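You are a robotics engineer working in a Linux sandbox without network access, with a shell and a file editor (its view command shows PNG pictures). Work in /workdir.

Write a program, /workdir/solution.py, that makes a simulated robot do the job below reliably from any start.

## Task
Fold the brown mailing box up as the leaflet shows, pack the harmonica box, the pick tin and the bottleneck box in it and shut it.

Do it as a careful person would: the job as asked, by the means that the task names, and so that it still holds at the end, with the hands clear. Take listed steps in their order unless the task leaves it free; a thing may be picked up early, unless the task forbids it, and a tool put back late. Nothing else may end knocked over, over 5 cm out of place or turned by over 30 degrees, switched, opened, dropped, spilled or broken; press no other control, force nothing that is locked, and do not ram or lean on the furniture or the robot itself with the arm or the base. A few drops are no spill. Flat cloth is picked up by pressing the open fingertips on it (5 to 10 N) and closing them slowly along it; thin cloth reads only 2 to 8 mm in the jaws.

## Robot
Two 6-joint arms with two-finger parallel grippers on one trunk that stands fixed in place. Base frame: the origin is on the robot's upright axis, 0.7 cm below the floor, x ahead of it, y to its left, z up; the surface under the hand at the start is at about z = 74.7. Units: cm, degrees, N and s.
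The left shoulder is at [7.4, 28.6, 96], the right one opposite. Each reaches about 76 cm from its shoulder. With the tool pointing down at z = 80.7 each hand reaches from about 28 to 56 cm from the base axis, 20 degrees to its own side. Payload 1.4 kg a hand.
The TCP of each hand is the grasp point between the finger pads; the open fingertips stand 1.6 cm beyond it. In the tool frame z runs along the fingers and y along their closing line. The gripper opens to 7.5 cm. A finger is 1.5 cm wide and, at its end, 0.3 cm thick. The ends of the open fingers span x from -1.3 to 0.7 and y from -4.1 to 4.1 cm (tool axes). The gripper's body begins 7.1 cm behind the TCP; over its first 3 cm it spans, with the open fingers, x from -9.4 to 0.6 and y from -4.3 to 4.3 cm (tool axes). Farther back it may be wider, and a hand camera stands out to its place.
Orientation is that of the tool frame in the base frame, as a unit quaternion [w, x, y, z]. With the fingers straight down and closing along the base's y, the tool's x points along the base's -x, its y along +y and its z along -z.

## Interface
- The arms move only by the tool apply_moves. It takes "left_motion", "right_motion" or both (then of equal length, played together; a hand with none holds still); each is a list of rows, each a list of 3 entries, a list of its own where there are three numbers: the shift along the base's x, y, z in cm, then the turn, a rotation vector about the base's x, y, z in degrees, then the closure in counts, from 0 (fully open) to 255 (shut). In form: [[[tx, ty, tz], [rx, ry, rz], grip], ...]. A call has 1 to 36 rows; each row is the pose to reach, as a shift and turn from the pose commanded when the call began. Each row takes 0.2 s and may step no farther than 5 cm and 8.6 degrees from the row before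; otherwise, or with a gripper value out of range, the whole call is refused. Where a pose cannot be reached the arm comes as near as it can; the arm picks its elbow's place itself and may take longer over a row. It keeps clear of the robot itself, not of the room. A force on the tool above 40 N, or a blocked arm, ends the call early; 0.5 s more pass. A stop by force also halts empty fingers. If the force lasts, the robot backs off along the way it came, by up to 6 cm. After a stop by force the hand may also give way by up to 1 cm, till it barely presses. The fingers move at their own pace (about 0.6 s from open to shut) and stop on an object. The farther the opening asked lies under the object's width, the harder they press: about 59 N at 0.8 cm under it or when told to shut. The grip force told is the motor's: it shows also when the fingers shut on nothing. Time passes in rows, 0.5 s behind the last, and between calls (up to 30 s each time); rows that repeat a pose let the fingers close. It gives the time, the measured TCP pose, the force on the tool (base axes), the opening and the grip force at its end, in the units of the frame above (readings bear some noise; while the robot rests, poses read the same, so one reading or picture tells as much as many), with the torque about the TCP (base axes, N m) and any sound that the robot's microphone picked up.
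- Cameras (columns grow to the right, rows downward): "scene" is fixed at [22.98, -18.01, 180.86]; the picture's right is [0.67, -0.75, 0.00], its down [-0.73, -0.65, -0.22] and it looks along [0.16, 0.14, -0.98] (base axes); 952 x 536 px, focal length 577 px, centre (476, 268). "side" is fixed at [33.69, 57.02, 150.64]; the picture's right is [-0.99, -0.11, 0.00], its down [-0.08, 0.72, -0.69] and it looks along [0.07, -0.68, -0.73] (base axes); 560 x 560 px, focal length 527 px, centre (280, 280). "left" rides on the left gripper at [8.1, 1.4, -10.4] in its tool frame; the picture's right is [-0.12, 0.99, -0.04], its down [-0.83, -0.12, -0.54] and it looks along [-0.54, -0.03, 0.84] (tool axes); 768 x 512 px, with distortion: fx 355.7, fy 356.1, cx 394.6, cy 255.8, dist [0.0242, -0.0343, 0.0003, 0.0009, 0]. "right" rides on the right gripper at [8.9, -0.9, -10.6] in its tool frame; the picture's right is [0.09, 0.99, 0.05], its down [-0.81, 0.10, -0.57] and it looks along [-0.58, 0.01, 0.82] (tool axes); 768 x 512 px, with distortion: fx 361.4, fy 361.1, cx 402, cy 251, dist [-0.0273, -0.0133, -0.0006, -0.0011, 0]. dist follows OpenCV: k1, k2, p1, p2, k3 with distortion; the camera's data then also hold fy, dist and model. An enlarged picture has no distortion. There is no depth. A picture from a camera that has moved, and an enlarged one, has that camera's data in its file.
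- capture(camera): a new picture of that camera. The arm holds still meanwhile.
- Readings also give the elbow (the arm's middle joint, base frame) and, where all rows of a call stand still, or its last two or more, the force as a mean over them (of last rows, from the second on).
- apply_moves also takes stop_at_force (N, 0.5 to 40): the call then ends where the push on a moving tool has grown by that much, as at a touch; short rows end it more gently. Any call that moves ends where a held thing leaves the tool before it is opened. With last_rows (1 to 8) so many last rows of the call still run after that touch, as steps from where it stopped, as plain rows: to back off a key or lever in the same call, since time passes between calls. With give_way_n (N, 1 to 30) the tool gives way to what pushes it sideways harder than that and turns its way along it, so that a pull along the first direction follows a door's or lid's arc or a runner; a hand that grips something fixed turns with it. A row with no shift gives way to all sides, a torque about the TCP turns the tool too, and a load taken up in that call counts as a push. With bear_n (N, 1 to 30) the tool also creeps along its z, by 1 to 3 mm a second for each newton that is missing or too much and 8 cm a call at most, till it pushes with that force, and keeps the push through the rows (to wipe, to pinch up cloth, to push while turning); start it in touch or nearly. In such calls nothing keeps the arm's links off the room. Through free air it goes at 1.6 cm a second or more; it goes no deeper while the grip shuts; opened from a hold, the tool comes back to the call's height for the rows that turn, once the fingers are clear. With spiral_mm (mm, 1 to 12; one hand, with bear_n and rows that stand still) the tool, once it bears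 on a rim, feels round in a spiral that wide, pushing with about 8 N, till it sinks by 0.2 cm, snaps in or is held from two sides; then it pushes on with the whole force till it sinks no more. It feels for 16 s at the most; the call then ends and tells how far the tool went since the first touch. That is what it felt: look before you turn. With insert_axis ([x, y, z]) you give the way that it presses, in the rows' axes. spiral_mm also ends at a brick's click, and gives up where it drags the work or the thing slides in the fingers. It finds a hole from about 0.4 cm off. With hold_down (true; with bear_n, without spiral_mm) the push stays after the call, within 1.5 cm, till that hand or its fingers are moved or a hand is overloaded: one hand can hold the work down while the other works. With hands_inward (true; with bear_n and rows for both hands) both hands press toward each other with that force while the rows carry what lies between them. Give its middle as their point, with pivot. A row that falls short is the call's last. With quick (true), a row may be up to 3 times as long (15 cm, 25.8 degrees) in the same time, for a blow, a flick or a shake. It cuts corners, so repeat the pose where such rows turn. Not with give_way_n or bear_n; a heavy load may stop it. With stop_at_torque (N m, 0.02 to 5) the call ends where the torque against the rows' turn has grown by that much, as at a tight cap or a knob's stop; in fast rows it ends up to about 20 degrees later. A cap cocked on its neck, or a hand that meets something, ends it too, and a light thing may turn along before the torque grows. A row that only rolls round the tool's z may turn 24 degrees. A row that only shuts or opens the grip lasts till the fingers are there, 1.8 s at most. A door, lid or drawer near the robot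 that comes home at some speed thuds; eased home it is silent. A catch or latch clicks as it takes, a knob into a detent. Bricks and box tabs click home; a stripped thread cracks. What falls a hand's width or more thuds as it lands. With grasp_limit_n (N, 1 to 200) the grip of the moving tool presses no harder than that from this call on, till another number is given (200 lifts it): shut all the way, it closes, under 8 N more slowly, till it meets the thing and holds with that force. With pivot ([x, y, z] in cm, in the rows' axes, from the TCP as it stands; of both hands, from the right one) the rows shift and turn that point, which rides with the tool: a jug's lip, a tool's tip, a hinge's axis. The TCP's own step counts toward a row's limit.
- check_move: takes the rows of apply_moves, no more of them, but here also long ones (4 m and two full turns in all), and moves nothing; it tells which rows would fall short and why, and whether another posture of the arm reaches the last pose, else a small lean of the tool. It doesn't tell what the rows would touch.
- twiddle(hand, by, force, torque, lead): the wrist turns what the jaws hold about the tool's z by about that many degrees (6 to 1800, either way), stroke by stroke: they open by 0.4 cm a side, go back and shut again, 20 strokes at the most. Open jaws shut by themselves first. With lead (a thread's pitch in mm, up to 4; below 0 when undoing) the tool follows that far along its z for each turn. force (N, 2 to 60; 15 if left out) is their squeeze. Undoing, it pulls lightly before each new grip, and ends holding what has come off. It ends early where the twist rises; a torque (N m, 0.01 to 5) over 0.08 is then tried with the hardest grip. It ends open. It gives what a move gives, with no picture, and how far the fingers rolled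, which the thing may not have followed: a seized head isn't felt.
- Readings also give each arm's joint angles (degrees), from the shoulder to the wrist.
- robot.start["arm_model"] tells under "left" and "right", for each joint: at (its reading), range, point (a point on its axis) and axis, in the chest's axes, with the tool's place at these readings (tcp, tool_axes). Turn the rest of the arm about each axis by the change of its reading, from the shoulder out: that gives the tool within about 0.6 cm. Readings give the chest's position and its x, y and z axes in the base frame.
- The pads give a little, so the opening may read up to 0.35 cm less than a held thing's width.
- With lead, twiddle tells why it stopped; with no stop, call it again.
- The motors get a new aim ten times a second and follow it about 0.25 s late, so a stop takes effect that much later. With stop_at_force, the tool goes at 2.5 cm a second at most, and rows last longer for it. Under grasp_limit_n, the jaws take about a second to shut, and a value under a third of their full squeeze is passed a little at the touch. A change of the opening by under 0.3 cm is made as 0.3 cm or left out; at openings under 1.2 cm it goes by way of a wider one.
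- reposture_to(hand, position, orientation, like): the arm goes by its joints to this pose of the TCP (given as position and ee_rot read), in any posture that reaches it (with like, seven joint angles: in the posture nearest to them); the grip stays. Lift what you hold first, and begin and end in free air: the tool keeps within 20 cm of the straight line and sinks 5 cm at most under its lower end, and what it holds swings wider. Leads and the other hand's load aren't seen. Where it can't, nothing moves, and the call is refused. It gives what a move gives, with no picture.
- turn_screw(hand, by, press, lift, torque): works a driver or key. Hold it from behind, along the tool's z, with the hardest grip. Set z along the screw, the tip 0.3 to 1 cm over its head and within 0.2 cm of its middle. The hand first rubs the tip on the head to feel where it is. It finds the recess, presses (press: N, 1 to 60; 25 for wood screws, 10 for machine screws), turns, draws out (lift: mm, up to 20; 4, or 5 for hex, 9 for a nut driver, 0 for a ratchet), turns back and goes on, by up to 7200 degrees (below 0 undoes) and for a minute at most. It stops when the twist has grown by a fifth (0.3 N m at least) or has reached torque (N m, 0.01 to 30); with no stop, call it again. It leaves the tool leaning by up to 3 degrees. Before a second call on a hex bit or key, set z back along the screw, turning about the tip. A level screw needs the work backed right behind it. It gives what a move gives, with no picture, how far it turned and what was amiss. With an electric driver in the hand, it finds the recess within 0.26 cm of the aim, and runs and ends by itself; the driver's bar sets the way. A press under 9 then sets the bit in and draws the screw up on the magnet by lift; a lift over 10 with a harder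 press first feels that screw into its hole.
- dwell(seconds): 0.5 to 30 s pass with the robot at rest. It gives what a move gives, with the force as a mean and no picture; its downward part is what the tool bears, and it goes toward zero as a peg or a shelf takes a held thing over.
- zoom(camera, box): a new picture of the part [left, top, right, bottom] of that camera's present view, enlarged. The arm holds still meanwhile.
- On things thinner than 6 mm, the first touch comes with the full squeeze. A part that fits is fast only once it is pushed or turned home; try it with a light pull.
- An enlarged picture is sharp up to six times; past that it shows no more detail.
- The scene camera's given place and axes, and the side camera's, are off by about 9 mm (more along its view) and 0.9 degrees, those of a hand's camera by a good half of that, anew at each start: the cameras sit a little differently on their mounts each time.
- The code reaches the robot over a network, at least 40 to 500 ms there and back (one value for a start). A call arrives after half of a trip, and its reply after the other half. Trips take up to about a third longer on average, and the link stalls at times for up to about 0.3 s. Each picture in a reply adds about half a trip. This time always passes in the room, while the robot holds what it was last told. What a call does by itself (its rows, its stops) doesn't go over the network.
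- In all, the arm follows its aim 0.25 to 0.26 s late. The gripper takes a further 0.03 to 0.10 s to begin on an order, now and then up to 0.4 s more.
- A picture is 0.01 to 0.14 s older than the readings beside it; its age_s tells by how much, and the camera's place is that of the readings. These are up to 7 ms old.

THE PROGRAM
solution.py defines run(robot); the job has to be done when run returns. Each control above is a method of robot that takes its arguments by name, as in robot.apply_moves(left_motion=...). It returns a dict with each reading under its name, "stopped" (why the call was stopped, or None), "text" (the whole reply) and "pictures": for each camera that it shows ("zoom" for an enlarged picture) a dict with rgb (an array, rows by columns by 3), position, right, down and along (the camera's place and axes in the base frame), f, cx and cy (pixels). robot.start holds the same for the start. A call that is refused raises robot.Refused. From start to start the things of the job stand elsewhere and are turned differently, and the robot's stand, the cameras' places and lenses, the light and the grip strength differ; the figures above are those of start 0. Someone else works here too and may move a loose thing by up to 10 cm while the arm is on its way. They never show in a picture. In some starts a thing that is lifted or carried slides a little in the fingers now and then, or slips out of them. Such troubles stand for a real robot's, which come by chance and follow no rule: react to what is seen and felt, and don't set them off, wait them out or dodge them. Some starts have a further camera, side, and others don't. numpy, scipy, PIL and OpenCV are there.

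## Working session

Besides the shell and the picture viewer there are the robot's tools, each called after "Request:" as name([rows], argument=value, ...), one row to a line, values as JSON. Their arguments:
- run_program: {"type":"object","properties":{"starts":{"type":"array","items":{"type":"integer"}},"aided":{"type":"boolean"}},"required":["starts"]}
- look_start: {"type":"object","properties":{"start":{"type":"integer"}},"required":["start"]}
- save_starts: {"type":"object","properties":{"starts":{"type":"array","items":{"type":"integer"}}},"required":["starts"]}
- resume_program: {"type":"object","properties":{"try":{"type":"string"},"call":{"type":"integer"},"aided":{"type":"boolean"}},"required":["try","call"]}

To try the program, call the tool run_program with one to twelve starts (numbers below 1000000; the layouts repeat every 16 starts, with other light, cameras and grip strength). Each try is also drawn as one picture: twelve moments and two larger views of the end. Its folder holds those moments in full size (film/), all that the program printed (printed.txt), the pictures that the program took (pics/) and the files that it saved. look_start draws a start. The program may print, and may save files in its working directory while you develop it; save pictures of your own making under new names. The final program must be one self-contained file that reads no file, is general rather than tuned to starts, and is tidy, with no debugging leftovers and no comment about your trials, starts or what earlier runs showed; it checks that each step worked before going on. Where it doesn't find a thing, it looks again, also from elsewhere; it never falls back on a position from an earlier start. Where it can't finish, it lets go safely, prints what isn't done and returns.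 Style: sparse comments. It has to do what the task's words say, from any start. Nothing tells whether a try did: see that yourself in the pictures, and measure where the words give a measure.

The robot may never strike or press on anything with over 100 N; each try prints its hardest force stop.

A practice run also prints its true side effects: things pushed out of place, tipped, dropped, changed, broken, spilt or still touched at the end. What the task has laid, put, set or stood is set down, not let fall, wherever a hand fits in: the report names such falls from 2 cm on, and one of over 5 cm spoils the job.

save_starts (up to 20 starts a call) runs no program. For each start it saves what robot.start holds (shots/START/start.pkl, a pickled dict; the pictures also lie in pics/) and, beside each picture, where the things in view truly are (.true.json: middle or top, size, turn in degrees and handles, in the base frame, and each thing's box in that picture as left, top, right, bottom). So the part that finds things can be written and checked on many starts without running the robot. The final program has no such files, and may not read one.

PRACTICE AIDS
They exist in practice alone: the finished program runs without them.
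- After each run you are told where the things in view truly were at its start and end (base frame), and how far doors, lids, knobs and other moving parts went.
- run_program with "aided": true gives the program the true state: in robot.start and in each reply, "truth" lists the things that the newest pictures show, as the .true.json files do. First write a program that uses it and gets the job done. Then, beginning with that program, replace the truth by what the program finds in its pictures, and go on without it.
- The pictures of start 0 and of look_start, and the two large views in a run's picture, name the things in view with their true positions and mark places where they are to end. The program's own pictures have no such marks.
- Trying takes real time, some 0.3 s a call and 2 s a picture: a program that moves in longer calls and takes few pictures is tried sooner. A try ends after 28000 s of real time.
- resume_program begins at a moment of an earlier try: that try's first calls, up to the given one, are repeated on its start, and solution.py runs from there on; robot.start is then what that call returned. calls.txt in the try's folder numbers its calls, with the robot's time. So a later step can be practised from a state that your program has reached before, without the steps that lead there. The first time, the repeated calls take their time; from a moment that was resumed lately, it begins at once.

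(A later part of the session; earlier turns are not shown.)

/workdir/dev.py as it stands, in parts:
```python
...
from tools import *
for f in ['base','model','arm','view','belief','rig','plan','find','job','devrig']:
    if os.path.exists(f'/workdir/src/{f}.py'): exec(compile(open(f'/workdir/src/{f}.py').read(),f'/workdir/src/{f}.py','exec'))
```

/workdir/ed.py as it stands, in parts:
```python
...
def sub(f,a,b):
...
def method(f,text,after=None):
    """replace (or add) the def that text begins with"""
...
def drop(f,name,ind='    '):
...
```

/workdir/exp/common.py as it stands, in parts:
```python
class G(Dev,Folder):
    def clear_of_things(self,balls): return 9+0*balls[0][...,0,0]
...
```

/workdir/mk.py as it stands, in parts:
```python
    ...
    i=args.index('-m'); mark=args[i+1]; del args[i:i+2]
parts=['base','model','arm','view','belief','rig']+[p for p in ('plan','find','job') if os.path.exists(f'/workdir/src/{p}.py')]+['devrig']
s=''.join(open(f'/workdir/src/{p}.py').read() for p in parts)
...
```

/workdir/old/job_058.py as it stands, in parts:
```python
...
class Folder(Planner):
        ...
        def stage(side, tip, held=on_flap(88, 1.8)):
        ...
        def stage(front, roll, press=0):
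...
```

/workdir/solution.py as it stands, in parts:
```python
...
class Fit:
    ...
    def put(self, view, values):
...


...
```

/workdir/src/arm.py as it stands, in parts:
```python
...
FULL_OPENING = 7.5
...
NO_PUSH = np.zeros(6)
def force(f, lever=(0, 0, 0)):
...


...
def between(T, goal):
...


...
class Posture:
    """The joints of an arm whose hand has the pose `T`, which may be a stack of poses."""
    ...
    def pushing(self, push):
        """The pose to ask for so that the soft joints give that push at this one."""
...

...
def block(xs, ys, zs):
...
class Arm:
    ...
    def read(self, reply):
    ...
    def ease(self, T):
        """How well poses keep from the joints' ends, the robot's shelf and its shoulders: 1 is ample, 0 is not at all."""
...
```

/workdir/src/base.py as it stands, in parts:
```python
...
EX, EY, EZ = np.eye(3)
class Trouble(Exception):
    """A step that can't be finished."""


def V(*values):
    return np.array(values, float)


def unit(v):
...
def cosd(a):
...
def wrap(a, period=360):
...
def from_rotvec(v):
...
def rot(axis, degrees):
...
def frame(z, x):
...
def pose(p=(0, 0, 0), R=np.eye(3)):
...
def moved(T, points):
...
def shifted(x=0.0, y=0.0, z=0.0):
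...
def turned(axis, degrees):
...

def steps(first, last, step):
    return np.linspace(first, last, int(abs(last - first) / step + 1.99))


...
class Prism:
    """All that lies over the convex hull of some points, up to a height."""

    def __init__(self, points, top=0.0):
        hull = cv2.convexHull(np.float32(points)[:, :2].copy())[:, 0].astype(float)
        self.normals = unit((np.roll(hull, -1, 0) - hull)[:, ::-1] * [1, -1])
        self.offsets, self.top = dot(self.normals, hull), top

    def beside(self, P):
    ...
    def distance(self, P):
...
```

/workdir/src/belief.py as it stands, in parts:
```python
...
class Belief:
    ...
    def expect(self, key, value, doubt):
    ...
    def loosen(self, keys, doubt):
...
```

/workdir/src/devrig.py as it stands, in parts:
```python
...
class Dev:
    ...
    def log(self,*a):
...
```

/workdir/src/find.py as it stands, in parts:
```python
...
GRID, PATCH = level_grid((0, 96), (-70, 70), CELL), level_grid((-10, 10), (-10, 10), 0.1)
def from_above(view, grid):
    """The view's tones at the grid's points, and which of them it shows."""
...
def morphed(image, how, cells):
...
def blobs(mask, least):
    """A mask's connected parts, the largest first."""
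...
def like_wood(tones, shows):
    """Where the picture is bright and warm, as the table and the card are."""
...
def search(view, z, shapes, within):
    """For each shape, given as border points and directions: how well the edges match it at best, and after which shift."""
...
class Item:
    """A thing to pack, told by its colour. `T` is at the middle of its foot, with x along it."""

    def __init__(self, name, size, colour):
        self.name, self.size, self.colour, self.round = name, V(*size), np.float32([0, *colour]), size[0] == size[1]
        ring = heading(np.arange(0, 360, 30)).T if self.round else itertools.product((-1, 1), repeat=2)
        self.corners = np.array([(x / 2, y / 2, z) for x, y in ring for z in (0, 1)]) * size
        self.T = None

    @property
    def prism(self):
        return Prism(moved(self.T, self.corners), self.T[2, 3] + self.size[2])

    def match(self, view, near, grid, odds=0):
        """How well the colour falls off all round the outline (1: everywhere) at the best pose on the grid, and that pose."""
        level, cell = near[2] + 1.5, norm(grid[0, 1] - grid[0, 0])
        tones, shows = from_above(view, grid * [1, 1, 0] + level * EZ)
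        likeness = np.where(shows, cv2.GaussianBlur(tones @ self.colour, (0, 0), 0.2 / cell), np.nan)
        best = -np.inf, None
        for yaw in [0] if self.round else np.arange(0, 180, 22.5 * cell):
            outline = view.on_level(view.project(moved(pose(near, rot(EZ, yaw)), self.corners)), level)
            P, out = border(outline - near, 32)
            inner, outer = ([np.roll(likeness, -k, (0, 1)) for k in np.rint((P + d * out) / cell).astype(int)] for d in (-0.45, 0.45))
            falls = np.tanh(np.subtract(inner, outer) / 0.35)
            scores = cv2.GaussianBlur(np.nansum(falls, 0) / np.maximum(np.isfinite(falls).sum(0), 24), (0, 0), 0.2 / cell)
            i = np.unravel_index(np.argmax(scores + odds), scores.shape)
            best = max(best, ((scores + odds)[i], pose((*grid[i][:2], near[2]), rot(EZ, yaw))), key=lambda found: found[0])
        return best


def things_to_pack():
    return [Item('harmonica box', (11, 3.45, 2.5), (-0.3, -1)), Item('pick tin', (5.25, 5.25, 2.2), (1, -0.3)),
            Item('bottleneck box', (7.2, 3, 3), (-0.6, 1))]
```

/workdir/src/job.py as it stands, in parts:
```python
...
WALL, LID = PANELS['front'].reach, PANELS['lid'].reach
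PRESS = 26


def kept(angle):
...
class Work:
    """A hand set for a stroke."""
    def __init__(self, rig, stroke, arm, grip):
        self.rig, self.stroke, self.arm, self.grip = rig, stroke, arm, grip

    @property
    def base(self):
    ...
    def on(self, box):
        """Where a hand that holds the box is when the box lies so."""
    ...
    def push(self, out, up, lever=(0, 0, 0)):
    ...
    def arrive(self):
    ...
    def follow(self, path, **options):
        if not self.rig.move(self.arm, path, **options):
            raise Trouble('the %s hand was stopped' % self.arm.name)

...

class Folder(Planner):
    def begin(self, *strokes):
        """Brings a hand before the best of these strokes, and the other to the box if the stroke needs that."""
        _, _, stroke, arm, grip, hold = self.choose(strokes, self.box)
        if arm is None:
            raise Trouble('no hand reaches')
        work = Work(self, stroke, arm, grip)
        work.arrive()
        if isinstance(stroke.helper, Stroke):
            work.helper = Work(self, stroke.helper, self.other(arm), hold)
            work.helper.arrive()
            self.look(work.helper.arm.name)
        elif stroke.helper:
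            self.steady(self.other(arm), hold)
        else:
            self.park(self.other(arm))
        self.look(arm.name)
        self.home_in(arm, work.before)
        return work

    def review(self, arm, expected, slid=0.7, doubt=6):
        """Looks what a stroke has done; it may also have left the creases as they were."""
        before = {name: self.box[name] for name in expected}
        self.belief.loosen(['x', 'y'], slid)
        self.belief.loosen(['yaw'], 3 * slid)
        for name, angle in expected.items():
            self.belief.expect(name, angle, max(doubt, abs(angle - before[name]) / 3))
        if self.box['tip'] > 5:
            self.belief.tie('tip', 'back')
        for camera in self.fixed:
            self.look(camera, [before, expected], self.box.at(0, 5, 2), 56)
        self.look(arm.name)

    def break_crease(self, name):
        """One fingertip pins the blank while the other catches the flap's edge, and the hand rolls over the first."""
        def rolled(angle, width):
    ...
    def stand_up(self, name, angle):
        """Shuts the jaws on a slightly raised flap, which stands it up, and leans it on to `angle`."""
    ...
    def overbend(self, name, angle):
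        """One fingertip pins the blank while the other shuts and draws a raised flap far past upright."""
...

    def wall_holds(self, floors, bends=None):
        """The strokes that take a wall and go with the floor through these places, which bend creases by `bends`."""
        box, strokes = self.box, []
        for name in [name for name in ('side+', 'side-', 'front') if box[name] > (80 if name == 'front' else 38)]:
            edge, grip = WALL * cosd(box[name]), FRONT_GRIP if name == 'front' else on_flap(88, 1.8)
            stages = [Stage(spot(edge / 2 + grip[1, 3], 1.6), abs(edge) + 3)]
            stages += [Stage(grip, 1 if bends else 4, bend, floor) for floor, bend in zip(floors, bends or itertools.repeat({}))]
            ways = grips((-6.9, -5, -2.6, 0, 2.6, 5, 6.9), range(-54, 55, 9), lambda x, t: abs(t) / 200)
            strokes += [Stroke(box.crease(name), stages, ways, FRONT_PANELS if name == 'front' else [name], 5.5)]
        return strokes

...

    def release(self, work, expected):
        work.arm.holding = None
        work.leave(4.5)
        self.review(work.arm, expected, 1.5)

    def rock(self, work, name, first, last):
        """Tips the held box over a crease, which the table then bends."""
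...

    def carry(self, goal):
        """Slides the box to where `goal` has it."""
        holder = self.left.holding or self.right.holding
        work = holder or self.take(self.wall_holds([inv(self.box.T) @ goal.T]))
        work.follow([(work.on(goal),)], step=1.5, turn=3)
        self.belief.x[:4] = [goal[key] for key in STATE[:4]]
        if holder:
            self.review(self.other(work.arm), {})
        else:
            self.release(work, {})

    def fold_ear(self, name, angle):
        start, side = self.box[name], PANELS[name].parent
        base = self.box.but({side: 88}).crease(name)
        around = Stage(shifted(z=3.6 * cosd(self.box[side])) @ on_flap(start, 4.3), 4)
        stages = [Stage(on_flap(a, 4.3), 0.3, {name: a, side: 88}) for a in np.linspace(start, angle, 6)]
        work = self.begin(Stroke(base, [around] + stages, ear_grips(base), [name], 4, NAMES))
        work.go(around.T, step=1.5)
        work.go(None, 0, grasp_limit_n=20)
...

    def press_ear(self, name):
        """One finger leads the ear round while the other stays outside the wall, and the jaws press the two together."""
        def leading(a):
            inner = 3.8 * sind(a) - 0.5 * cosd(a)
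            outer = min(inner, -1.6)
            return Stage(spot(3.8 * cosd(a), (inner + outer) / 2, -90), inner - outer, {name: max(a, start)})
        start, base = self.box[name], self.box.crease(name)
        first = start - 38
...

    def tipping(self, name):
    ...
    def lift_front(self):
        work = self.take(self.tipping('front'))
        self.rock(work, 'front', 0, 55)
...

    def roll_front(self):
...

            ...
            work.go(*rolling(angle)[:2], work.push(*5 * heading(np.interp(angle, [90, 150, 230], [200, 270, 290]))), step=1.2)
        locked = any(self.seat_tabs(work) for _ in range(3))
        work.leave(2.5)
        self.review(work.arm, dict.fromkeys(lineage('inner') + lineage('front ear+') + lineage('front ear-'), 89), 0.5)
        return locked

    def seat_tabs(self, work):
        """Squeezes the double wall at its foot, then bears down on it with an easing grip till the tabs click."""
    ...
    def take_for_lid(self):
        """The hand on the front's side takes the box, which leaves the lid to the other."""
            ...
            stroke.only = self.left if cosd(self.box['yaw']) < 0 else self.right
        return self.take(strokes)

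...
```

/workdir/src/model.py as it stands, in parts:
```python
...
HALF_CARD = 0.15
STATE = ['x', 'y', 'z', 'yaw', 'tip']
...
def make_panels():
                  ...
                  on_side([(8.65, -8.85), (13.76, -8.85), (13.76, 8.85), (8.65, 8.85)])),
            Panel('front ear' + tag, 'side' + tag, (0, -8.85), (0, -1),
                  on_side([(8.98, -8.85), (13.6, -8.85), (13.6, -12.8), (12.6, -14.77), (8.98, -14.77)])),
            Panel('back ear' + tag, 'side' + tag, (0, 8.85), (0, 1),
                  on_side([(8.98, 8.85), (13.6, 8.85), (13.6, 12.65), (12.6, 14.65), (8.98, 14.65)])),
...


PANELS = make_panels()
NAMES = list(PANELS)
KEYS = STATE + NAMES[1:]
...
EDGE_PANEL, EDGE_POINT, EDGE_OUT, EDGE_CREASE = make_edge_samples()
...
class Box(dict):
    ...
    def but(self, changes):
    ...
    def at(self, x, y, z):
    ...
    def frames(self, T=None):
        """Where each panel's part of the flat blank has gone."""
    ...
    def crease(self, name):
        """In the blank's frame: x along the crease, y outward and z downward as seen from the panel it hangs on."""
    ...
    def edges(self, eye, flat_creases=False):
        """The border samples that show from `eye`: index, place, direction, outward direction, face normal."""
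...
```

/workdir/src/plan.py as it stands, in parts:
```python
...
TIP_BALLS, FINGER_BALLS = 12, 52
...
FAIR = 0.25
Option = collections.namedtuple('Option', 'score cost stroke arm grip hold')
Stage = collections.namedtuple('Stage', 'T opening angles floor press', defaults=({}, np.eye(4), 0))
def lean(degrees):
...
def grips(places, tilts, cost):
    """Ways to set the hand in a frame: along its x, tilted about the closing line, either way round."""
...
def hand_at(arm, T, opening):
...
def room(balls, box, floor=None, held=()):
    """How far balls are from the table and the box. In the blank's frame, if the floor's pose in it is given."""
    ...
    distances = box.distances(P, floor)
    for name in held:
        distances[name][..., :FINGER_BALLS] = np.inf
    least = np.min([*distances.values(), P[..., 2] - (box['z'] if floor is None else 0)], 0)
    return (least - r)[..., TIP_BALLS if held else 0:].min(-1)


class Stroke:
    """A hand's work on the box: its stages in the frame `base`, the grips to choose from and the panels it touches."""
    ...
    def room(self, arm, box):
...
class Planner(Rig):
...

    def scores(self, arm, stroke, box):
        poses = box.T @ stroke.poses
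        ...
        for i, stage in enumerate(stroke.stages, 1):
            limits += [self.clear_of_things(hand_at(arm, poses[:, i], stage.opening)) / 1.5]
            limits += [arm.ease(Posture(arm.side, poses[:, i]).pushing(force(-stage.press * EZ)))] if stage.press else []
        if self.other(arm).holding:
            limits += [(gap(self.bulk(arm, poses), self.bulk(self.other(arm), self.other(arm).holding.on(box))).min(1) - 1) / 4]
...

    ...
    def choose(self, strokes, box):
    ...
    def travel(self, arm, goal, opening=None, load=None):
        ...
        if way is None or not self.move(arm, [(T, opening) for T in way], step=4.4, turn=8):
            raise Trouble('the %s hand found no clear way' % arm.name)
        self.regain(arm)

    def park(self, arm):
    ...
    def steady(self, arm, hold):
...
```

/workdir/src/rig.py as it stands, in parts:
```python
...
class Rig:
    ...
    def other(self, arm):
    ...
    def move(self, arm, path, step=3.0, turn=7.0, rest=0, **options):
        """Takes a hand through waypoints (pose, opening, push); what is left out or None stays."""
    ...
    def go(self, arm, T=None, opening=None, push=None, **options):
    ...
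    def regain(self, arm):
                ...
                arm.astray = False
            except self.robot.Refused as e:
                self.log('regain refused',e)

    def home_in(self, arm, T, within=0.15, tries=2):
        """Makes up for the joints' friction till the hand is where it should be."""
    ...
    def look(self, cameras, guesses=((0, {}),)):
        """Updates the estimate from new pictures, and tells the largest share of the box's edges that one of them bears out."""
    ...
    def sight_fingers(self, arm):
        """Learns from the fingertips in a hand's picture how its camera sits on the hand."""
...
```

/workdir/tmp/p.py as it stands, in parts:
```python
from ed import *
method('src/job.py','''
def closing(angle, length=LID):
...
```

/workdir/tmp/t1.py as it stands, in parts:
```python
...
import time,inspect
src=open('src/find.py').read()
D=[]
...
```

```bash
cd /workdir && cat > tmp/e.py <<'EOF'
from ed import *
F,P,J,R='src/find.py','src/plan.py','src/job.py','src/rig.py'
sub('src/base.py','''    """A step that can't be finished."""
''','''    """A step that can't be finished."""


class Mishap(Trouble):
    """A stroke that was cut short and may be tried again."""
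''')
sub('src/base.py',"def steps(first","""def lying(x, y, z, yaw):
    return pose((x, y, z), rot(EZ, yaw))


def steps(first""")
sub(F,"""        self.T = None

    @property
    def prism(self):
        return Prism(moved(self.T, self.corners), self.T[2, 3] + self.size[2])
""","""        self.T = self.prism = None

    @property
    def place(self):
        return self.T[:3, 3]

    def lay(self, T):
        self.T, self.prism = T, Prism(moved(T, self.corners), T[2, 3] + self.size[2])
""")
sub(F,'"""A thing to pack, told by its colour.','"""A thing told by its colour.')
sub(F,"level, cell = near[2] + 1.5,","level, cell = near[2] + 0.6 * self.size[2],")
sub(F,"moved(pose(near, rot(EZ, yaw)), self.corners)","moved(lying(*near, yaw), self.corners)")
sub(F,"pose((*grid[i][:2], near[2]), rot(EZ, yaw))","lying(*grid[i][:2], near[2], yaw)")
drop(F,'things_to_pack','')
open(F,'a').write('''

VANTAGES = ((0.3, 0, 12), (0.3, 60, 9), (0.7, -50, 7))


class Finder(Planner):
    def __init__(self, robot):
        super().__init__(robot)
        self.board = Item('board', (23.6, 13.6, 0.9), (-0.8, -0.8))
        self.items = [Item('harmonica box', (11, 3.45, 2.5), (-0.3, -1)), Item('pick tin', (5.25, 5.25, 2.2), (1, -0.3)),
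                      Item('bottleneck box', (7.2, 3, 3), (-0.6, 1))]
        self.table, self.clutter = None, []
        for key, value, doubt in (('x', 38, 20), ('y', 10, 20), ('z', 74.2, 1.2)):
            self.belief.expect(key, value, doubt)

    @property
    def things(self):
        return {**dict(enumerate(self.clutter)), **{item.name: item.prism for item in self.items + [self.board] if item.prism}}

    def survey(self):
        """Finds the blank, learns the arms' and cameras' errors from it, and maps what else is on the table."""
        for arm in self.arms:
            self.park(arm)
        overview = self.view('scene')
        self.find_blank()
        self.map_table(overview)
        for arm in (self.right, self.left):
            for vantage, opening in enumerate((FULL_OPENING, 0, 0)):
                self.overlook(arm, self.box.at(0, 3, 0), vantage, opening)
                if vantage < 2:
                    self.sight_fingers(arm)
                if self.look([arm.name]) < 0.45:
                    self.review(arm)
            self.park(arm)
        self.look(self.fixed)
        self.map_table(overview)
        for item in self.items:
            self.spot(item, self.board.place, self.fixed)

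    def overlook(self, arm, point, vantage, opening=None):
        """Brings a hand's camera over a point, or as near as is easy."""
        slant, roll, height = VANTAGES[vantage]
        out = unit((point - V(6, 30 * arm.side, 0)) * [1, 1, 0])
        shifts = np.array(block(range(-24, 13, 2), range(-20, 21, 4), range(0, 21, 4)))
        poses = pose(point + height * EZ + shifts, np.tile(frame(slant * out - EZ, rot(EZ, roll) @ -out), (len(shifts), 1, 1)))
        hand = hand_at(arm, poses, FULL_OPENING)
        scores = np.min([2 * arm.ease(poses), room(hand, self.box) / 3, self.clear_of_things(hand) / 3], 0)
        self.travel(arm, poses[np.argmax(np.minimum(scores, 1) - norm(shifts, axis=1) / 100)], opening)

    def whereabouts(self, camera, turns, within, doubt):
        """Guesses at where the box lies from a wide search, the best first."""
        view, box = self.view(camera), self.box
        shapes = [box.but({'yaw': box['yaw'] + turn}).edges(view.p, True)[1:3] for turn in turns]
        scores, shifts = map(np.array, zip(*search(view, box['z'], shapes, within)))
        peaks = (scores >= np.roll(scores, 1)) & (scores >= np.roll(scores, -1))
        return [{key: (box[key] + change, doubt) for key, change in zip(('x', 'y', 'yaw'), (*shifts[i], turns[i]))}
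                for i in np.argsort(-scores) if peaks[i]]

    def find_blank(self):
        for arm in (None, *self.arms):
            if arm:
                self.overlook(arm, V(34, 10 * arm.side, self.box['z'] + 12), 0)
            cameras = [arm.name] if arm else self.fixed
            guesses = [(-rank, guess) for camera in cameras
                       for rank, guess in enumerate(self.whereabouts(camera, range(-180, 180, 3), 30, 2.5)[:6])]
            if self.look(cameras, guesses) > 0.5:
                return
        raise Trouble('the blank is not to be seen')

    def review(self, arm, expected=(), slid=0.7):
        """Looks what a stroke has done: it may have fallen short, and the box may have been moved."""
        box, expected = self.box, dict(expected)
        self.belief.loosen(['x', 'y'], slid)
        self.belief.loosen(['yaw'], 3 * slid)
        self.belief.loosen([key for key in KEYS[4:] if abs(box[key]) > 5], 1.5)
        outcomes = [(odds, {name: (box[name] + share * (angle - box[name]), 6) for name, angle in expected.items()})
                    for share, odds in ((1, 0), (0.7, -3), (0.35, -3), (0, -2))[:4 if expected else 1]]
        elsewhere = self.whereabouts('scene', range(-36, 37, 3), 14, 1.5)[:2]
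        guesses = outcomes + [(odds - 6, {**guess, **place}) for odds, guess in outcomes for place in elsewhere]
        return self.look([*self.fixed, arm.name], guesses)

    def map_table(self, view):
        box = self.box
        view.place(view.terms @ self.belief.x)
        tones, shows = from_above(view, GRID + box['z'] * EZ)
        wood = blobs(morphed(like_wood(tones, shows), cv2.MORPH_OPEN, 3), 0)[0]
        wood &= np.min(list(box.distances(GRID + box['z'] * EZ).values()), 0) > 1
        self.table = Prism(cv2.approxPolyDP(cv2.convexHull(np.float32(GRID[wood][:, :2])), 0.6, True)[:, 0])
        dark = (tones[..., 0] < np.median(tones[wood, 0]) - 0.9) & (self.table.beside(GRID) < -3)
        foreign = morphed(shows & (dark | (tones[..., 1] < -0.15)), cv2.MORPH_OPEN, 7)
        self.clutter = [Prism(GRID[part], box['z'] + 12, 1) for part in blobs(foreign, 300)]
        score, T = self.board.match(view, V(55, 0, box['z']), GRID, self.odds())
        self.board.lay(T)

    def odds(self):
        """Nought on the grid where a thing can lie, and far less elsewhere."""
        return -9.0 * np.any([self.table.beside(GRID) > 8] + [prism.beside(GRID) < 1 for prism in self.clutter], 0)

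    def ground(self, point):
        """The point of the box's floor, the board or the table at that place."""
        box = self.box
        inside = PANELS['floor'].beside(inv(box.T) @ V(*point, 1)) < 0
        return V(*point[:2], box['z'] + (2 * HALF_CARD if inside else self.board.size[2] * (self.board.prism.beside(point) < 0)))

    def spot(self, item, near, cameras):
        """Looks for a thing, most of all near that place, and tells whether it was seen."""
        found = []
        for camera in cameras:
            view = self.view(camera, *((near, 50) if camera in self.fixed else ()))
            away = norm((GRID - near)[..., :2], axis=-1)
            place = self.ground(item.match(view, self.ground(near), GRID, self.odds() - away / 100)[1][:3, 3])
            score, T = item.match(view, place, PATCH + place)
            found += [(score + 0.2 * (camera not in self.fixed) - norm(place - near) / 100, T)] if score > 0.55 else []
        if found:
            item.lay(max(found, key=lambda pair: pair[0])[1])
        return bool(found)

    def find(self, item, arm=None):
        """Looks for a thing from where the cameras are, and then from elsewhere."""
        near = (self.board if item.T is None else item).place
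        if self.spot(item, near, [*self.fixed, *([arm.name] if arm else [])]):
            return
        for vantage, point in itertools.product(range(3), (near, self.box.at(0, 0, 3))):
            arm = self.left if point[1] > 0 else self.right
            self.park(self.other(arm))
            self.overlook(arm, point, vantage)
            if self.spot(item, point, [*self.fixed, arm.name]):
                return
        raise Trouble('the %s is not to be seen' % item.name)
''')
sub(F,"Prism(cv2.approxPolyDP(cv2.convexHull(np.float32(GRID[wood][:, :2])), 0.6, True)[:, 0])","Prism(GRID[wood], box['z'], 0.6)")
sub('src/base.py',"""top=0.0):
        hull = cv2.convexHull(np.float32(points)[:, :2].copy())[:, 0].astype(float)""","""top=0.0, within=0.001):
        hull = cv2.approxPolyDP(cv2.convexHull(np.float32(points)[:, :2].copy()), within, True)[:, 0].astype(float)""")

# ---- planner
sub(P,"""    for name in held:
        distances[name][..., :FINGER_BALLS] = np.inf
    least = np.min([*distances.values(), P[..., 2] - (box['z'] if floor is None else 0)], 0)
    return (least - r)[..., TIP_BALLS if held else 0:].min(-1)
""","""    distances['table'] = P[..., 2] - (box['z'] if floor is None else 0)
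    return (nearest(distances, held) - r)[..., TIP_BALLS if held else 0:].min(-1)
""")
method(P,'''
def nearest(distances, held):
    """The least of these distances; the fingers may touch what is `held`."""
    for name in distances.keys() & held:
        distances[name][..., :FINGER_BALLS] = np.inf
    return np.min(list(distances.values()), 0)
''',after='hand_at')
sub(P,'''    def scores(self, arm, stroke, box):''','''    def clear_of_things(self, balls, held=()):
        P, r = balls
        distances = {name: prism.distance(P) for name, prism in self.things.items()}
        return (nearest({**distances, 'far': 0 * P[..., 0] + 30}, held) - r).min(-1)

    def scores(self, arm, stroke, box):''')
sub(P,"""            limits += [self.clear_of_things(hand_at(arm, poses[:, i], stage.opening)) / 1.5]
            limits += [arm.ease(Posture(arm.side, poses[:, i]).pushing(force(-stage.press * EZ)))] if stage.press else []
""","""            hand = hand_at(arm, poses[:, i], stage.opening)
            limits += [self.clear_of_things(hand, stroke.held) / 1.5]
            if stage.press:
                limits += [arm.ease(Posture(arm.side, poses[:, i]).pushing(force(-stage.press * EZ))),
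                           -self.table.beside(hand[0][:, :TIP_BALLS]).max(1) / 2]
""")
sub(P,"raise Trouble('the %s hand found no clear way' % arm.name)","raise Mishap('the %s hand found no clear way' % arm.name)")
method(P,'''
    def places(self):
        """The poses that the box can be slid to, those first where both hands reach all round it."""
        box = self.box
        here = V(box['x'], box['y'], box['yaw'])
        goals = np.array(block(range(26, 51, 2), range(-21, 43, 3), here[2] + np.arange(-60, 61, 10)))
        ways = here + (goals - here) * V(0, 0.25, 0.5, 0.75, 1)[:, None, None]
        T = pose(ways * [1, 1, 0] + box['z'] * EZ, from_rotvec(ways.reshape(-1, 3) * EZ).reshape(5, -1, 3, 3))
        outline = moved(T, box.outline())
        clear = self.clear_of_things((outline, 0))
        free = (clear[1:] > np.minimum(clear[0] - 0.1, 1)).all(0) & (clear[-1] > 1) & (np.abs(outline[-1, ..., 0] - 39) < 24).all(1)
        free &= (self.table.beside(moved(T[-1], np.array(block((-4, 4), (-13, 14), [0]) + [(0, 26, 0)]))) < 0).all(1)
        for arm in [arm for arm in self.arms if arm.holding]:
            free &= (arm.ease(T[1:] @ inv(box.T) @ arm.holding.on(box)) > FAIR).all(0)
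        off = np.column_stack([goals[:, 0] - 40, goals[:, 1] + 5 * cosd(goals[:, 2]), wrap(goals[:, 2], 180) / 4])
        order = np.argsort(norm(off, axis=1) + 0.4 * norm((goals - here) / [1, 1, 3], axis=1))
        return [box.but(dict(zip(('x', 'y', 'yaw'), goals[i]))) for i in order if free[i]]

    def place_for(self, strokes, score):
        """Where the box should lie for one of these strokes, or None if no place beats this score."""
        best = None
        for rank, box in enumerate(self.places()):
            there = self.choose(strokes, box).score
            if there > score + 0.05:
                best, score = box, there
            if best and score > max(0.75 - rank / 400, 0.35):
                break
        return best
''',after='holds')
method('src/model.py','''
    def outline(self):
        """Points on the panels' borders, in the blank's frame."""
        return moved(np.array(list(self.frames(np.eye(4)).values()))[EDGE_PANEL], EDGE_POINT[:, None])[EDGE_CREASE == 0, 0][::3]
''',after='crease')

# ---- job
sub(J,"class Folder(Planner):","class Folder(Finder):")
sub(J,"raise Trouble('the %s hand was stopped' % self.arm.name)","raise Mishap('the %s hand was stopped' % self.arm.name)")
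drop(J,'review')
method(J,'''
    def begin(self, *strokes):
        """Slides the box to where one of these strokes can be made, if need be, and sets a hand for it."""
        option = self.choose(strokes, self.box)
        for _ in range(3):
            goal = option.score < FAIR and self.walls() and self.place_for(strokes, option.score)
            if not goal:
                break
            self.carry(goal)
            option = self.choose(strokes, self.box)
        return self.set_hands(option)

    def set_hands(self, option):
        """Brings a hand before its stroke, and the other to the box if the stroke needs that."""
        _, _, stroke, arm, grip, hold = option
        if arm is None:
            raise Trouble('no hand reaches')
        work, planned = Work(self, stroke, arm, grip), self.box.T
        work.arrive()
        if isinstance(stroke.helper, Stroke):
            work.helper = Work(self, stroke.helper, self.other(arm), hold)
            work.helper.arrive()
            self.look([work.helper.arm.name])
        elif not stroke.helper:
            self.park(self.other(arm))
        if self.look([arm.name]) < 0.45:
            self.review(arm)
        if norm(between(planned, self.box.T) / [4, 4, 4, 1, 1, 1]) > 2:
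            raise Mishap('the box has moved')
        if hold is not None and not work.helper:
            self.steady(self.other(arm), hold)
        self.home_in(arm, work.before)
        return work
''')
sub(J,"        self.rig, self.stroke, self.arm, self.grip = rig, stroke, arm, grip\n","        self.rig, self.stroke, self.arm, self.grip = rig, stroke, arm, grip\n        self.helper = self.held = None\n")
sub(J,"""    def wall_holds(self""","""    def walls(self):
        return [name for name in ('side+', 'side-', 'front') if self.box[name] > (80 if name == 'front' else RAISED)]

    def wall_holds(self""")
sub(J,"for name in [name for name in ('side+', 'side-', 'front') if box[name] > (80 if name == 'front' else 38)]:","for name in self.walls():")
sub(J,"PRESS = 26\n","PRESS = 26\nBROKEN, RAISED = 7, 38\n")
method(J,'''
    def take(self, work):
        """The hand takes a wall by its faces and keeps it."""
        work.go(work.stroke.stages[0].T, step=1.5)
        work.go(work.stroke.stages[1].T, 0, grasp_limit_n=55, rest=4)
        work.held = work.stroke.base @ shifted(z=1.8 - work.height) @ work.stroke.stages[1].T @ work.grip
        work.arm.holding = work
        return work
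''')
method(J,'''
    def carry(self, goal):
        """Slides the box to where `goal` has it, or as far as one hold allows."""
        box, work = self.box, self.holder
        if not work:
            for part in (1, 0.7, 0.45, 0.25):
                way = [box.but({key: box[key] + u * part * (goal[key] - box[key]) for key in STATE}) for u in (0, 0.5, 1)]
                option, there = self.choose(self.wall_holds([inv(box.T) @ step.T for step in way]), box), way[-1]
                if option.score > FAIR:
                    break
            work, goal = self.take(self.set_hands(option)), there
        work.follow([(work.on(box.but({key: box[key] + u * (goal[key] - box[key]) for key in STATE})),) for u in (0.25, 0.5, 0.75, 1)], step=1.5, turn=3)
        self.belief.x[:4] = [goal[key] for key in STATE[:4]]
        if holder:
            self.review(self.other(work.arm), {})
        else:
            self.release(work, {})
''')
method(J,'''
    def carry(self, goal):
        """Slides the box to where `goal` has it, or as far as one hold allows."""
        holder, part = self.holder, 1
        for part in () if holder else (1, 0.7, 0.45, 0.25):
            option = self.choose(self.wall_holds([inv(self.box.T) @ self.box.toward(goal, u * part).T for u in (0, 0.5, 1)]), self.box)
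            if option.score > FAIR:
                break
        work = holder or self.take(self.set_hands(option))
        self.park(self.other(work.arm))
        work.follow([(work.on(self.box.toward(goal, u * part)),) for u in (0.25, 0.5, 0.75, 1)], step=1.5, turn=3)
        self.belief.x[:4] = list(self.box.toward(goal, part).values())[:4]
        if holder:
            self.review(work.arm, slid=1.5)
        else:
            self.release(work)
''')
sub(J,"def release(self, work, expected):","def release(self, work, expected=()):")
sub(J,"""class Folder(Finder):
""","""class Folder(Finder):
    @property
    def holder(self):
        return self.left.holding or self.right.holding

""")
method('src/model.py','''
    def toward(self, other, share):
        return self.but({key: self[key] + share * (other[key] - self[key]) for key in ('x', 'y', 'yaw')})
''',after='but')
sub(J,"work = self.take(self.tipping('front'))","work = self.take(self.begin(*self.tipping('front')))")
sub(J,"return self.take(strokes)","return self.take(self.begin(*strokes))")
drop(J,'press_ear')
method(J,'''
    def lift_back(self):
        holder = self.holder or self.take_for_lid()
        self.rock(holder, 'back', 0, 55)
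        self.hold()
        self.rock(holder, 'back', 55, 0)
        self.review(holder.arm, {'back': 20})
''')
method(J,'''
    def lay_lid(self, tip):
        """Tips the held box back so that the lid lies on the table, or with `tip` 0 sets it upright again."""
        holder = self.holder or self.take_for_lid()
        self.rock(holder, 'back', self.box['tip'], tip)
        self.belief.expect('tip', tip, 0.01)
        self.review(self.other(holder.arm), {'tip': tip, 'back': tip, 'lid': 0} if tip else {'back': 20, 'lid': 0})
''')
sub(J,"locked = any(self.seat_tabs(work) for _ in range(3))","self.locked = any(self.seat_tabs(work) for _ in range(3))")
sub(J,"""89), 0.5)
        return locked
""","""89), 0.5)
""")
sub(J,"""class Folder(Finder):
""","""class Folder(Finder):
    locked = False

""")
import re
s=open(J).read(); open(J,'w').write(re.sub(r" *self.snap\(.*\n","",s))
sub(R,"""            except self.robot.Refused as e:
                self.log('regain refused',e)
""","""            except self.robot.Refused:
                pass
""")
EOF
./py tmp/e.py
cat > src/pack.py <<'EOF'


# ---------------------------------------------------------------- packing

SLOTS = {'harmonica box': (0, 4.2, [0]), 'pick tin': (-3.8, -2.2, range(0, 180, 30)), 'bottleneck box': (3.5, -2.9, (70, 90, 110))}
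GENTLE = 9
FLIP, HERE = turned(EX, 180), np.eye(4)


def item_grips(item):
    if item.round:
        ways = list(itertools.product([0], range(0, 360, 15), (0, 15, 30, 40, 46, 51), [0]))
    else:
        ways = list(itertools.product(V(-0.2, 0, 0.2) * item.size[0], (0, 180), range(-20, 51, 10), (-12, 0, 12)))
    return (np.array([shifted(x, 0, -1.4 - abs(tilt) / 150) @ turned(EZ, yaw) @ lean(aside) @ turned(-EY, tilt) @ shifted(z=1)
                      for x, yaw, tilt, aside in ways]),
            np.array([abs(x) / 12 + abs(tilt) / 200 + abs(aside) / 70 for x, _, tilt, aside in ways]))


def drawing_grips(item):
    ways = list(itertools.product([0] if item.round else V(-0.3, 0, 0.3) * item.size[0], range(0, 360, 20), (0, 25, 45, 57), (-100, 0, 100)))
    return (np.array([shifted(x, 0, -item.size[2]) @ turned(EZ, yaw) @ turned(-EY, tilt) @ turned(EZ, roll) for x, yaw, tilt, roll in ways]),
            np.array([tilt / 300 for _, _, tilt, _ in ways]))


class Packer(Folder):
    mirrors = list(itertools.product((1, -1), repeat=2))

    def in_box(self, item):
        return inv(self.box.T) @ item.T

    def packed(self, item):
        return item.prism and np.abs(moved(self.in_box(item), item.corners)[:, :2]).max() < 7.3

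    def plan_packing(self, item):
        """The best way to take a thing, with the stroke that sets it down in that same grip, or None."""
        def stroke(T, opening, back_off):
            return Stroke(T @ FLIP, [Stage(shifted(z=-7.5), opening), Stage(HERE, opening)], ways, [item.name, 'board', 'floor'], back_off)
        ways, (x, y, yaws), width = item_grips(item), SLOTS[item.name], item.size[1]
        takes = [(stroke(self.in_box(item), min(width + play, FULL_OPENING), 3), cost) for play, cost in ((3.2, 0), (1.8, 0.3))]
        puts = [(stroke(lying(mx * x, my * y, 2 * HALF_CARD, yaw + flip), width + 1.2, 0), (mx, my))
                for mx, my in self.mirrors for yaw in yaws for flip in (0, 180)]
        plans = []
        for arm in self.arms:
            put_scores = np.array([self.scores(arm, put, self.box) for put, _ in puts])
            for take, cost in takes:
                scores = np.minimum(self.scores(arm, take, self.box), put_scores.max(0))
                i = np.argmax(scores - take.costs - (scores < FAIR))
                plans.append((Option(scores[i], take.costs[i] + cost, take, arm, take.grips[i], None), *puts[put_scores[:, i].argmax()]))
        return max((plan for plan in plans if plan[0].score >= FAIR), key=lambda plan: plan[0].score - plan[0].cost, default=None)

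    def approach(self, item, option):
        """Brings the hand over a thing and looks whether it still lies there."""
        work, was = Work(self, option.stroke, option.arm, option.grip), item.T
        work.arrive()
        self.park(self.other(work.arm))
        if not self.spot(item, item.place, [work.arm.name, 'scene']):
            self.find(item)
            raise Mishap('the %s has moved' % item.name)
        turn = 0 if item.round else wrap(between(was, item.T)[2], 180)
        if norm((item.T - was)[:3, 3]) > 2 or abs(turn) > 12:
            raise Mishap('the %s has moved' % item.name)
        item.lay(pose(item.place, rot(EZ, turn) @ was[:3, :3]))
        work.stroke.base = self.in_box(item) @ FLIP
        work.go(shifted(z=-3.5))
        self.home_in(work.arm, work.at(shifted(z=-3.5)))
        return work

    def pack(self, item, option, put, mirror):
        work = self.approach(item, option)
        arm, above = work.arm, put.stages[0].T
        work.go(HERE, step=1)
        work.go(None, 0, grasp_limit_n=GENTLE, rest=5)
        work.go(above, step=1.5)
        if arm.opening > 1.5:
            item.prism, load = None, moved(inv(work.grip) @ FLIP, item.corners)
            work = Work(self, put, arm, work.grip)
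            self.travel(arm, work.before, 0, (load, np.zeros(len(load))))
            self.review(arm, slid=0.2)
        if arm.opening > 1.5:
            work.go(above)
            self.home_in(arm, work.before)
            work.move([(shifted(z=-1),), (HERE, None, work.push(0, -3))], step=1, rest=2)
            work.go(None, arm.opening + 1.3, NO_PUSH, rest=2)
            work.go(above, step=1.5)
            item.lay(work.base @ FLIP)
            self.mirrors = [m for m in self.mirrors if np.allclose(V(*m) * SLOTS[item.name][:2], V(*mirror) * SLOTS[item.name][:2])]
            self.review(arm, slid=0.3)
        self.find(item, arm)

    def draw(self, item):
        """Fingertips on its top draw a thing that can't be taken where it lies: from the box's wall, or toward the robot."""
        ways, strokes = drawing_grips(item), []
        for arm in self.arms:
            inside = PANELS['floor'].beside(self.in_box(item)[:3, 3]) < 0
            way = unit(((self.box.at(0, 0, 0) if inside else V(6, 30 * arm.side, 0)) - item.place) * [1, 1, 0]) @ (item.T @ FLIP)[:3, :3]
            stages = [Stage(T, 0) for T in (shifted(z=-6), HERE, shifted(*way * (2 if inside else 5)))]
            strokes += [Stroke(self.in_box(item) @ FLIP, stages, (ways[0], ways[1] - ways[0][:, :3, 3] @ way / 10 - np.abs(ways[0][:, 0, 3]) / 20), [item.name], 3)]
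            strokes[-1].only = arm
        option = self.choose(strokes, self.box)
        if option.arm is None:
            raise Trouble('no hand reaches the %s' % item.name)
        work = self.approach(item, option)
        end = work.stroke.stages[-1].T
        work.move([(HERE,), (None, None, work.push(0, -5)), (end,)], step=0.7, rest=2)
        work.go(shifted(z=-8) @ end, None, NO_PUSH)
        item.lay(work.base @ end @ FLIP)
        self.find(item, work.arm)

    def pack_next(self):
        left = [item for item in self.items if not self.packed(item)]
        for item in left:
            if not item.prism:
                self.find(item)
        for item in left:
            plan = self.plan_packing(item)
            if plan:
                return self.pack(item, *plan)
        self.draw(min(left, key=lambda item: item.place[0]))


# ---------------------------------------------------------------- the job

class Job(Packer):
    def until(self, done, act, tries=3):
        for _ in range(tries):
            if done():
                break
            try:
                act()
            except Mishap:
                self.recover()
        return done()

    def bend(self, name, wanted, least, act, tries=3):
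        """Works on a crease till it stays at the wanted angle, or at the least that will do."""
        if not self.until(lambda: self.box[name] >= wanted, act, tries) and self.box[name] < least:
            raise Trouble('the %s stays at %d degrees' % (name, self.box[name]))

    def let_go(self, arm):
        if not arm.holding and min(room(hand_at(arm, arm.pose, arm.opening), self.box), self.clear_of_things(hand_at(arm, arm.pose, arm.opening))) < 1:
            self.go(arm, None, None, NO_PUSH)
            self.go(arm, None, min(arm.opening + 2, FULL_OPENING), rest=2)
            self.go(arm, arm.aim @ shifted(z=-5), step=1.5)

    def recover(self):
        for arm in self.arms:
            self.let_go(arm)
        self.belief.loosen(NAMES[1:], 3)
        self.review(min(self.arms, key=lambda arm: norm(arm.tip - self.box.at(0, 0, 0))), slid=1.5)

    def raise_flap(self, name, lean_to, bend_to, wanted, least):
        def act():
            if self.box[name] < BROKEN:
                self.break_crease(name)
            elif self.box[name] < RAISED:
                self.stand_up(name, lean_to)
            else:
                self.overbend(name, bend_to)
        self.bend(name, wanted, least, act, 7)

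    def fold_sides(self):
        for name in sorted(('side+', 'side-'), key=lambda name: abs((self.box.T @ self.box.crease(name))[0, 3] - 40)):
            self.raise_flap(name, 125, 145, 74, 68)

    def fold_ears(self):
        for side in '+-':
            self.bend('front ear' + side, 70, 65, lambda: self.fold_ear('front ear' + side, 132))
        for side in '+-':
            self.bend('back ear' + side, 84, 76, lambda: self.fold_ear('back ear' + side, 152))

    def fold_front(self):
        self.bend('front', 15, 10, self.lift_front)
        if not self.until(lambda: self.locked, self.roll_front):
            raise Trouble('the tabs have not clicked')

    def fold_back(self):
        self.bend('back', 12, 9, self.lift_back)
        self.bend('back', 30, 20, self.raise_back)

    def fold_wings(self):
        self.bend('tip', 40, 35, lambda: self.lay_lid(48))
        self.raise_flap('flap', 108, 108, 48, 42)
        for name in ('wing+', 'wing-'):
            self.raise_flap(name, 125, 160, 84, 80)
        self.lay_lid(0)
        self.release(self.holder)

    def pack_all(self):
        for arm in self.arms:
            self.park(arm)
        for item in self.items:
            self.find(item)
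        if not self.until(lambda: all(map(self.packed, self.items)), self.pack_next, 16):
            raise Trouble('the %s is not in the box' % next(item.name for item in self.items if not self.packed(item)))

    def shut_lid(self):
        if not self.until(lambda: self.box['back'] + self.box['lid'] > 176, self.shut):
            raise Trouble('the lid stays open')


def run(robot):
    job = Job(robot)
    todo = [('find the blank', job.survey), ('fold up the sides', job.fold_sides), ('fold in the ears', job.fold_ears),
            ('roll the front wall', job.fold_front), ('fold up the back wall', job.fold_back),
            ('fold the wings and the flap', job.fold_wings), ('pack the three things', job.pack_all), ('shut the lid', job.shut_lid)]
    try:
        while todo:
            todo[0][1]()
            todo.pop(0)
    except (Trouble, robot.Refused) as trouble:
        print('Not done: %s (%s).' % (', '.join(name for name, _ in todo), trouble))
    for arm in job.arms:
        job.park(arm)
EOF
sed -i "s/('plan','find','job')/('plan','find','job','pack')/" mk.py; sed -i "s/'job','devrig'/'job','pack','devrig'/" dev.py; cat lg; cat tools.py | head -40
```

```text
#!/bin/bash
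cd /workdir; if [ -n "$1" ]; then d=$(ls -d runs/$1* | head -1); else d=$(ls -dt runs/* | head -1); fi; echo $d; sed -E '/ sup/! s/box [-0-9. ]*(TILT[0-9]*)? \([-+]0.[0-4] [-+]0.[0-4] [^)]*\)/\1/; / sup/ s/\|.*//' $d/log.txt | sed -E 's/ [A-Z+-]+=-?[0-9]+\?(\([-0-9]+\))?//g' | sed -E "s/ (S.|FE.|F)=(8[89]|90)(\([0-9]+\))?//g; s/ T=8[01](\([0-9]+\))? I=(9[89]|100)(\([0-9]+\))?//" | cut -c1-190
import numpy as np, cv2, json, glob, pickle, sys, os
def lastrun(k=1): return sorted(glob.glob('/workdir/runs/*'),key=lambda f:(int(os.path.basename(f).split('_')[0]),os.path.getmtime(f)))[-k]
def load(f):
    c=json.load(open(f[:-4]+'.json')); c={k:(np.array(v) if isinstance(v,list) else v) for k,v in c.items()}
    c['rgb']=cv2.imread(f)[:,:,::-1].copy(); return c
_c={}
def pic(run,n):
    if run not in _c:
        fs=sorted([f for f in glob.glob(f'{run}/pics/*.png') if not os.path.basename(f).startswith('000_')],key=lambda f:int(os.path.basename(f).split('_')[0]))
        S=pickle.load(open(run+'/shots.pkl','rb')); _c[run]=dict(zip([s['n'] for s in S],fs[-len(S):]))
    return load(_c[run][n])
def proj(c,P):
    d=np.asarray(P,float)-c['position']; z=d@c['along']; x=d@c['right']/z; y=d@c['down']/z
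    if 'dist' in c:
        k1,k2,p1,p2,k3=c['dist']; r=x*x+y*y; s=1+k1*r+k2*r*r+k3*r**3
        x,y=x*s+2*p1*x*y+p2*(r+2*x*x),y*s+p1*(r+2*y*y)+2*p2*x*y
    return np.stack([c['cx']+c['f']*x,c['cy']+c.get('fy',c['f'])*y],-1)
def sheet(ims,cols,h,out,labels=None):
    T=[]
    for i,im in enumerate(ims):
        im=cv2.resize(im,(int(im.shape[1]*h/im.shape[0]),h),interpolation=cv2.INTER_AREA)
        if labels: 
            cv2.putText(im,labels[i],(3,16),0,0.55,(0,0,0),3); cv2.putText(im,labels[i],(3,16),0,0.55,(255,255,255),1)
        T.append(im)
    rows=[np.hstack(T[i:i+cols]) for i in range(0,len(T),cols)]
    W=max(r.shape[1] for r in rows)
    cv2.imwrite(out,np.vstack([np.pad(r,((0,2),(0,W-r.shape[1]),(0,0))) for r in rows]))
if __name__=='__main__':
    import argparse
    a=argparse.ArgumentParser(); a.add_argument('-r',default=None); a.add_argument('-t',default=''); a.add_argument('-c',type=int,default=4); a.add_argument('-H',type=int,default=330); a.add_argument('-n',default=None); a.add_argument('-g',type=float,default=1.0)
    a=a.parse_args(); run=lastrun() if a.r is None else (lastrun(int(a.r)) if a.r.isdigit() and len(a.r)<3 else glob.glob(f'/workdir/runs/{a.r}*')[0])
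    import re
    S=pickle.load(open(run+'/shots.pkl','rb')); ims=[];lab=[]
    for s in S:
        if not re.search(a.t,s['tag']): continue
        if a.n and not eval(a.n,{'n':s['n']}): continue
        im=cv2.imread(run+'/v%04d.jpg'%s['n'])
        if s['cam']=='scene' and not s['tag'].startswith('full'): im=im[:,178:774]
        if a.g!=1: im=(255*(im/255.)**a.g).astype(np.uint8)
        ims.append(im.copy()); lab.append(f"{s['n']} {s['tag']}")
```

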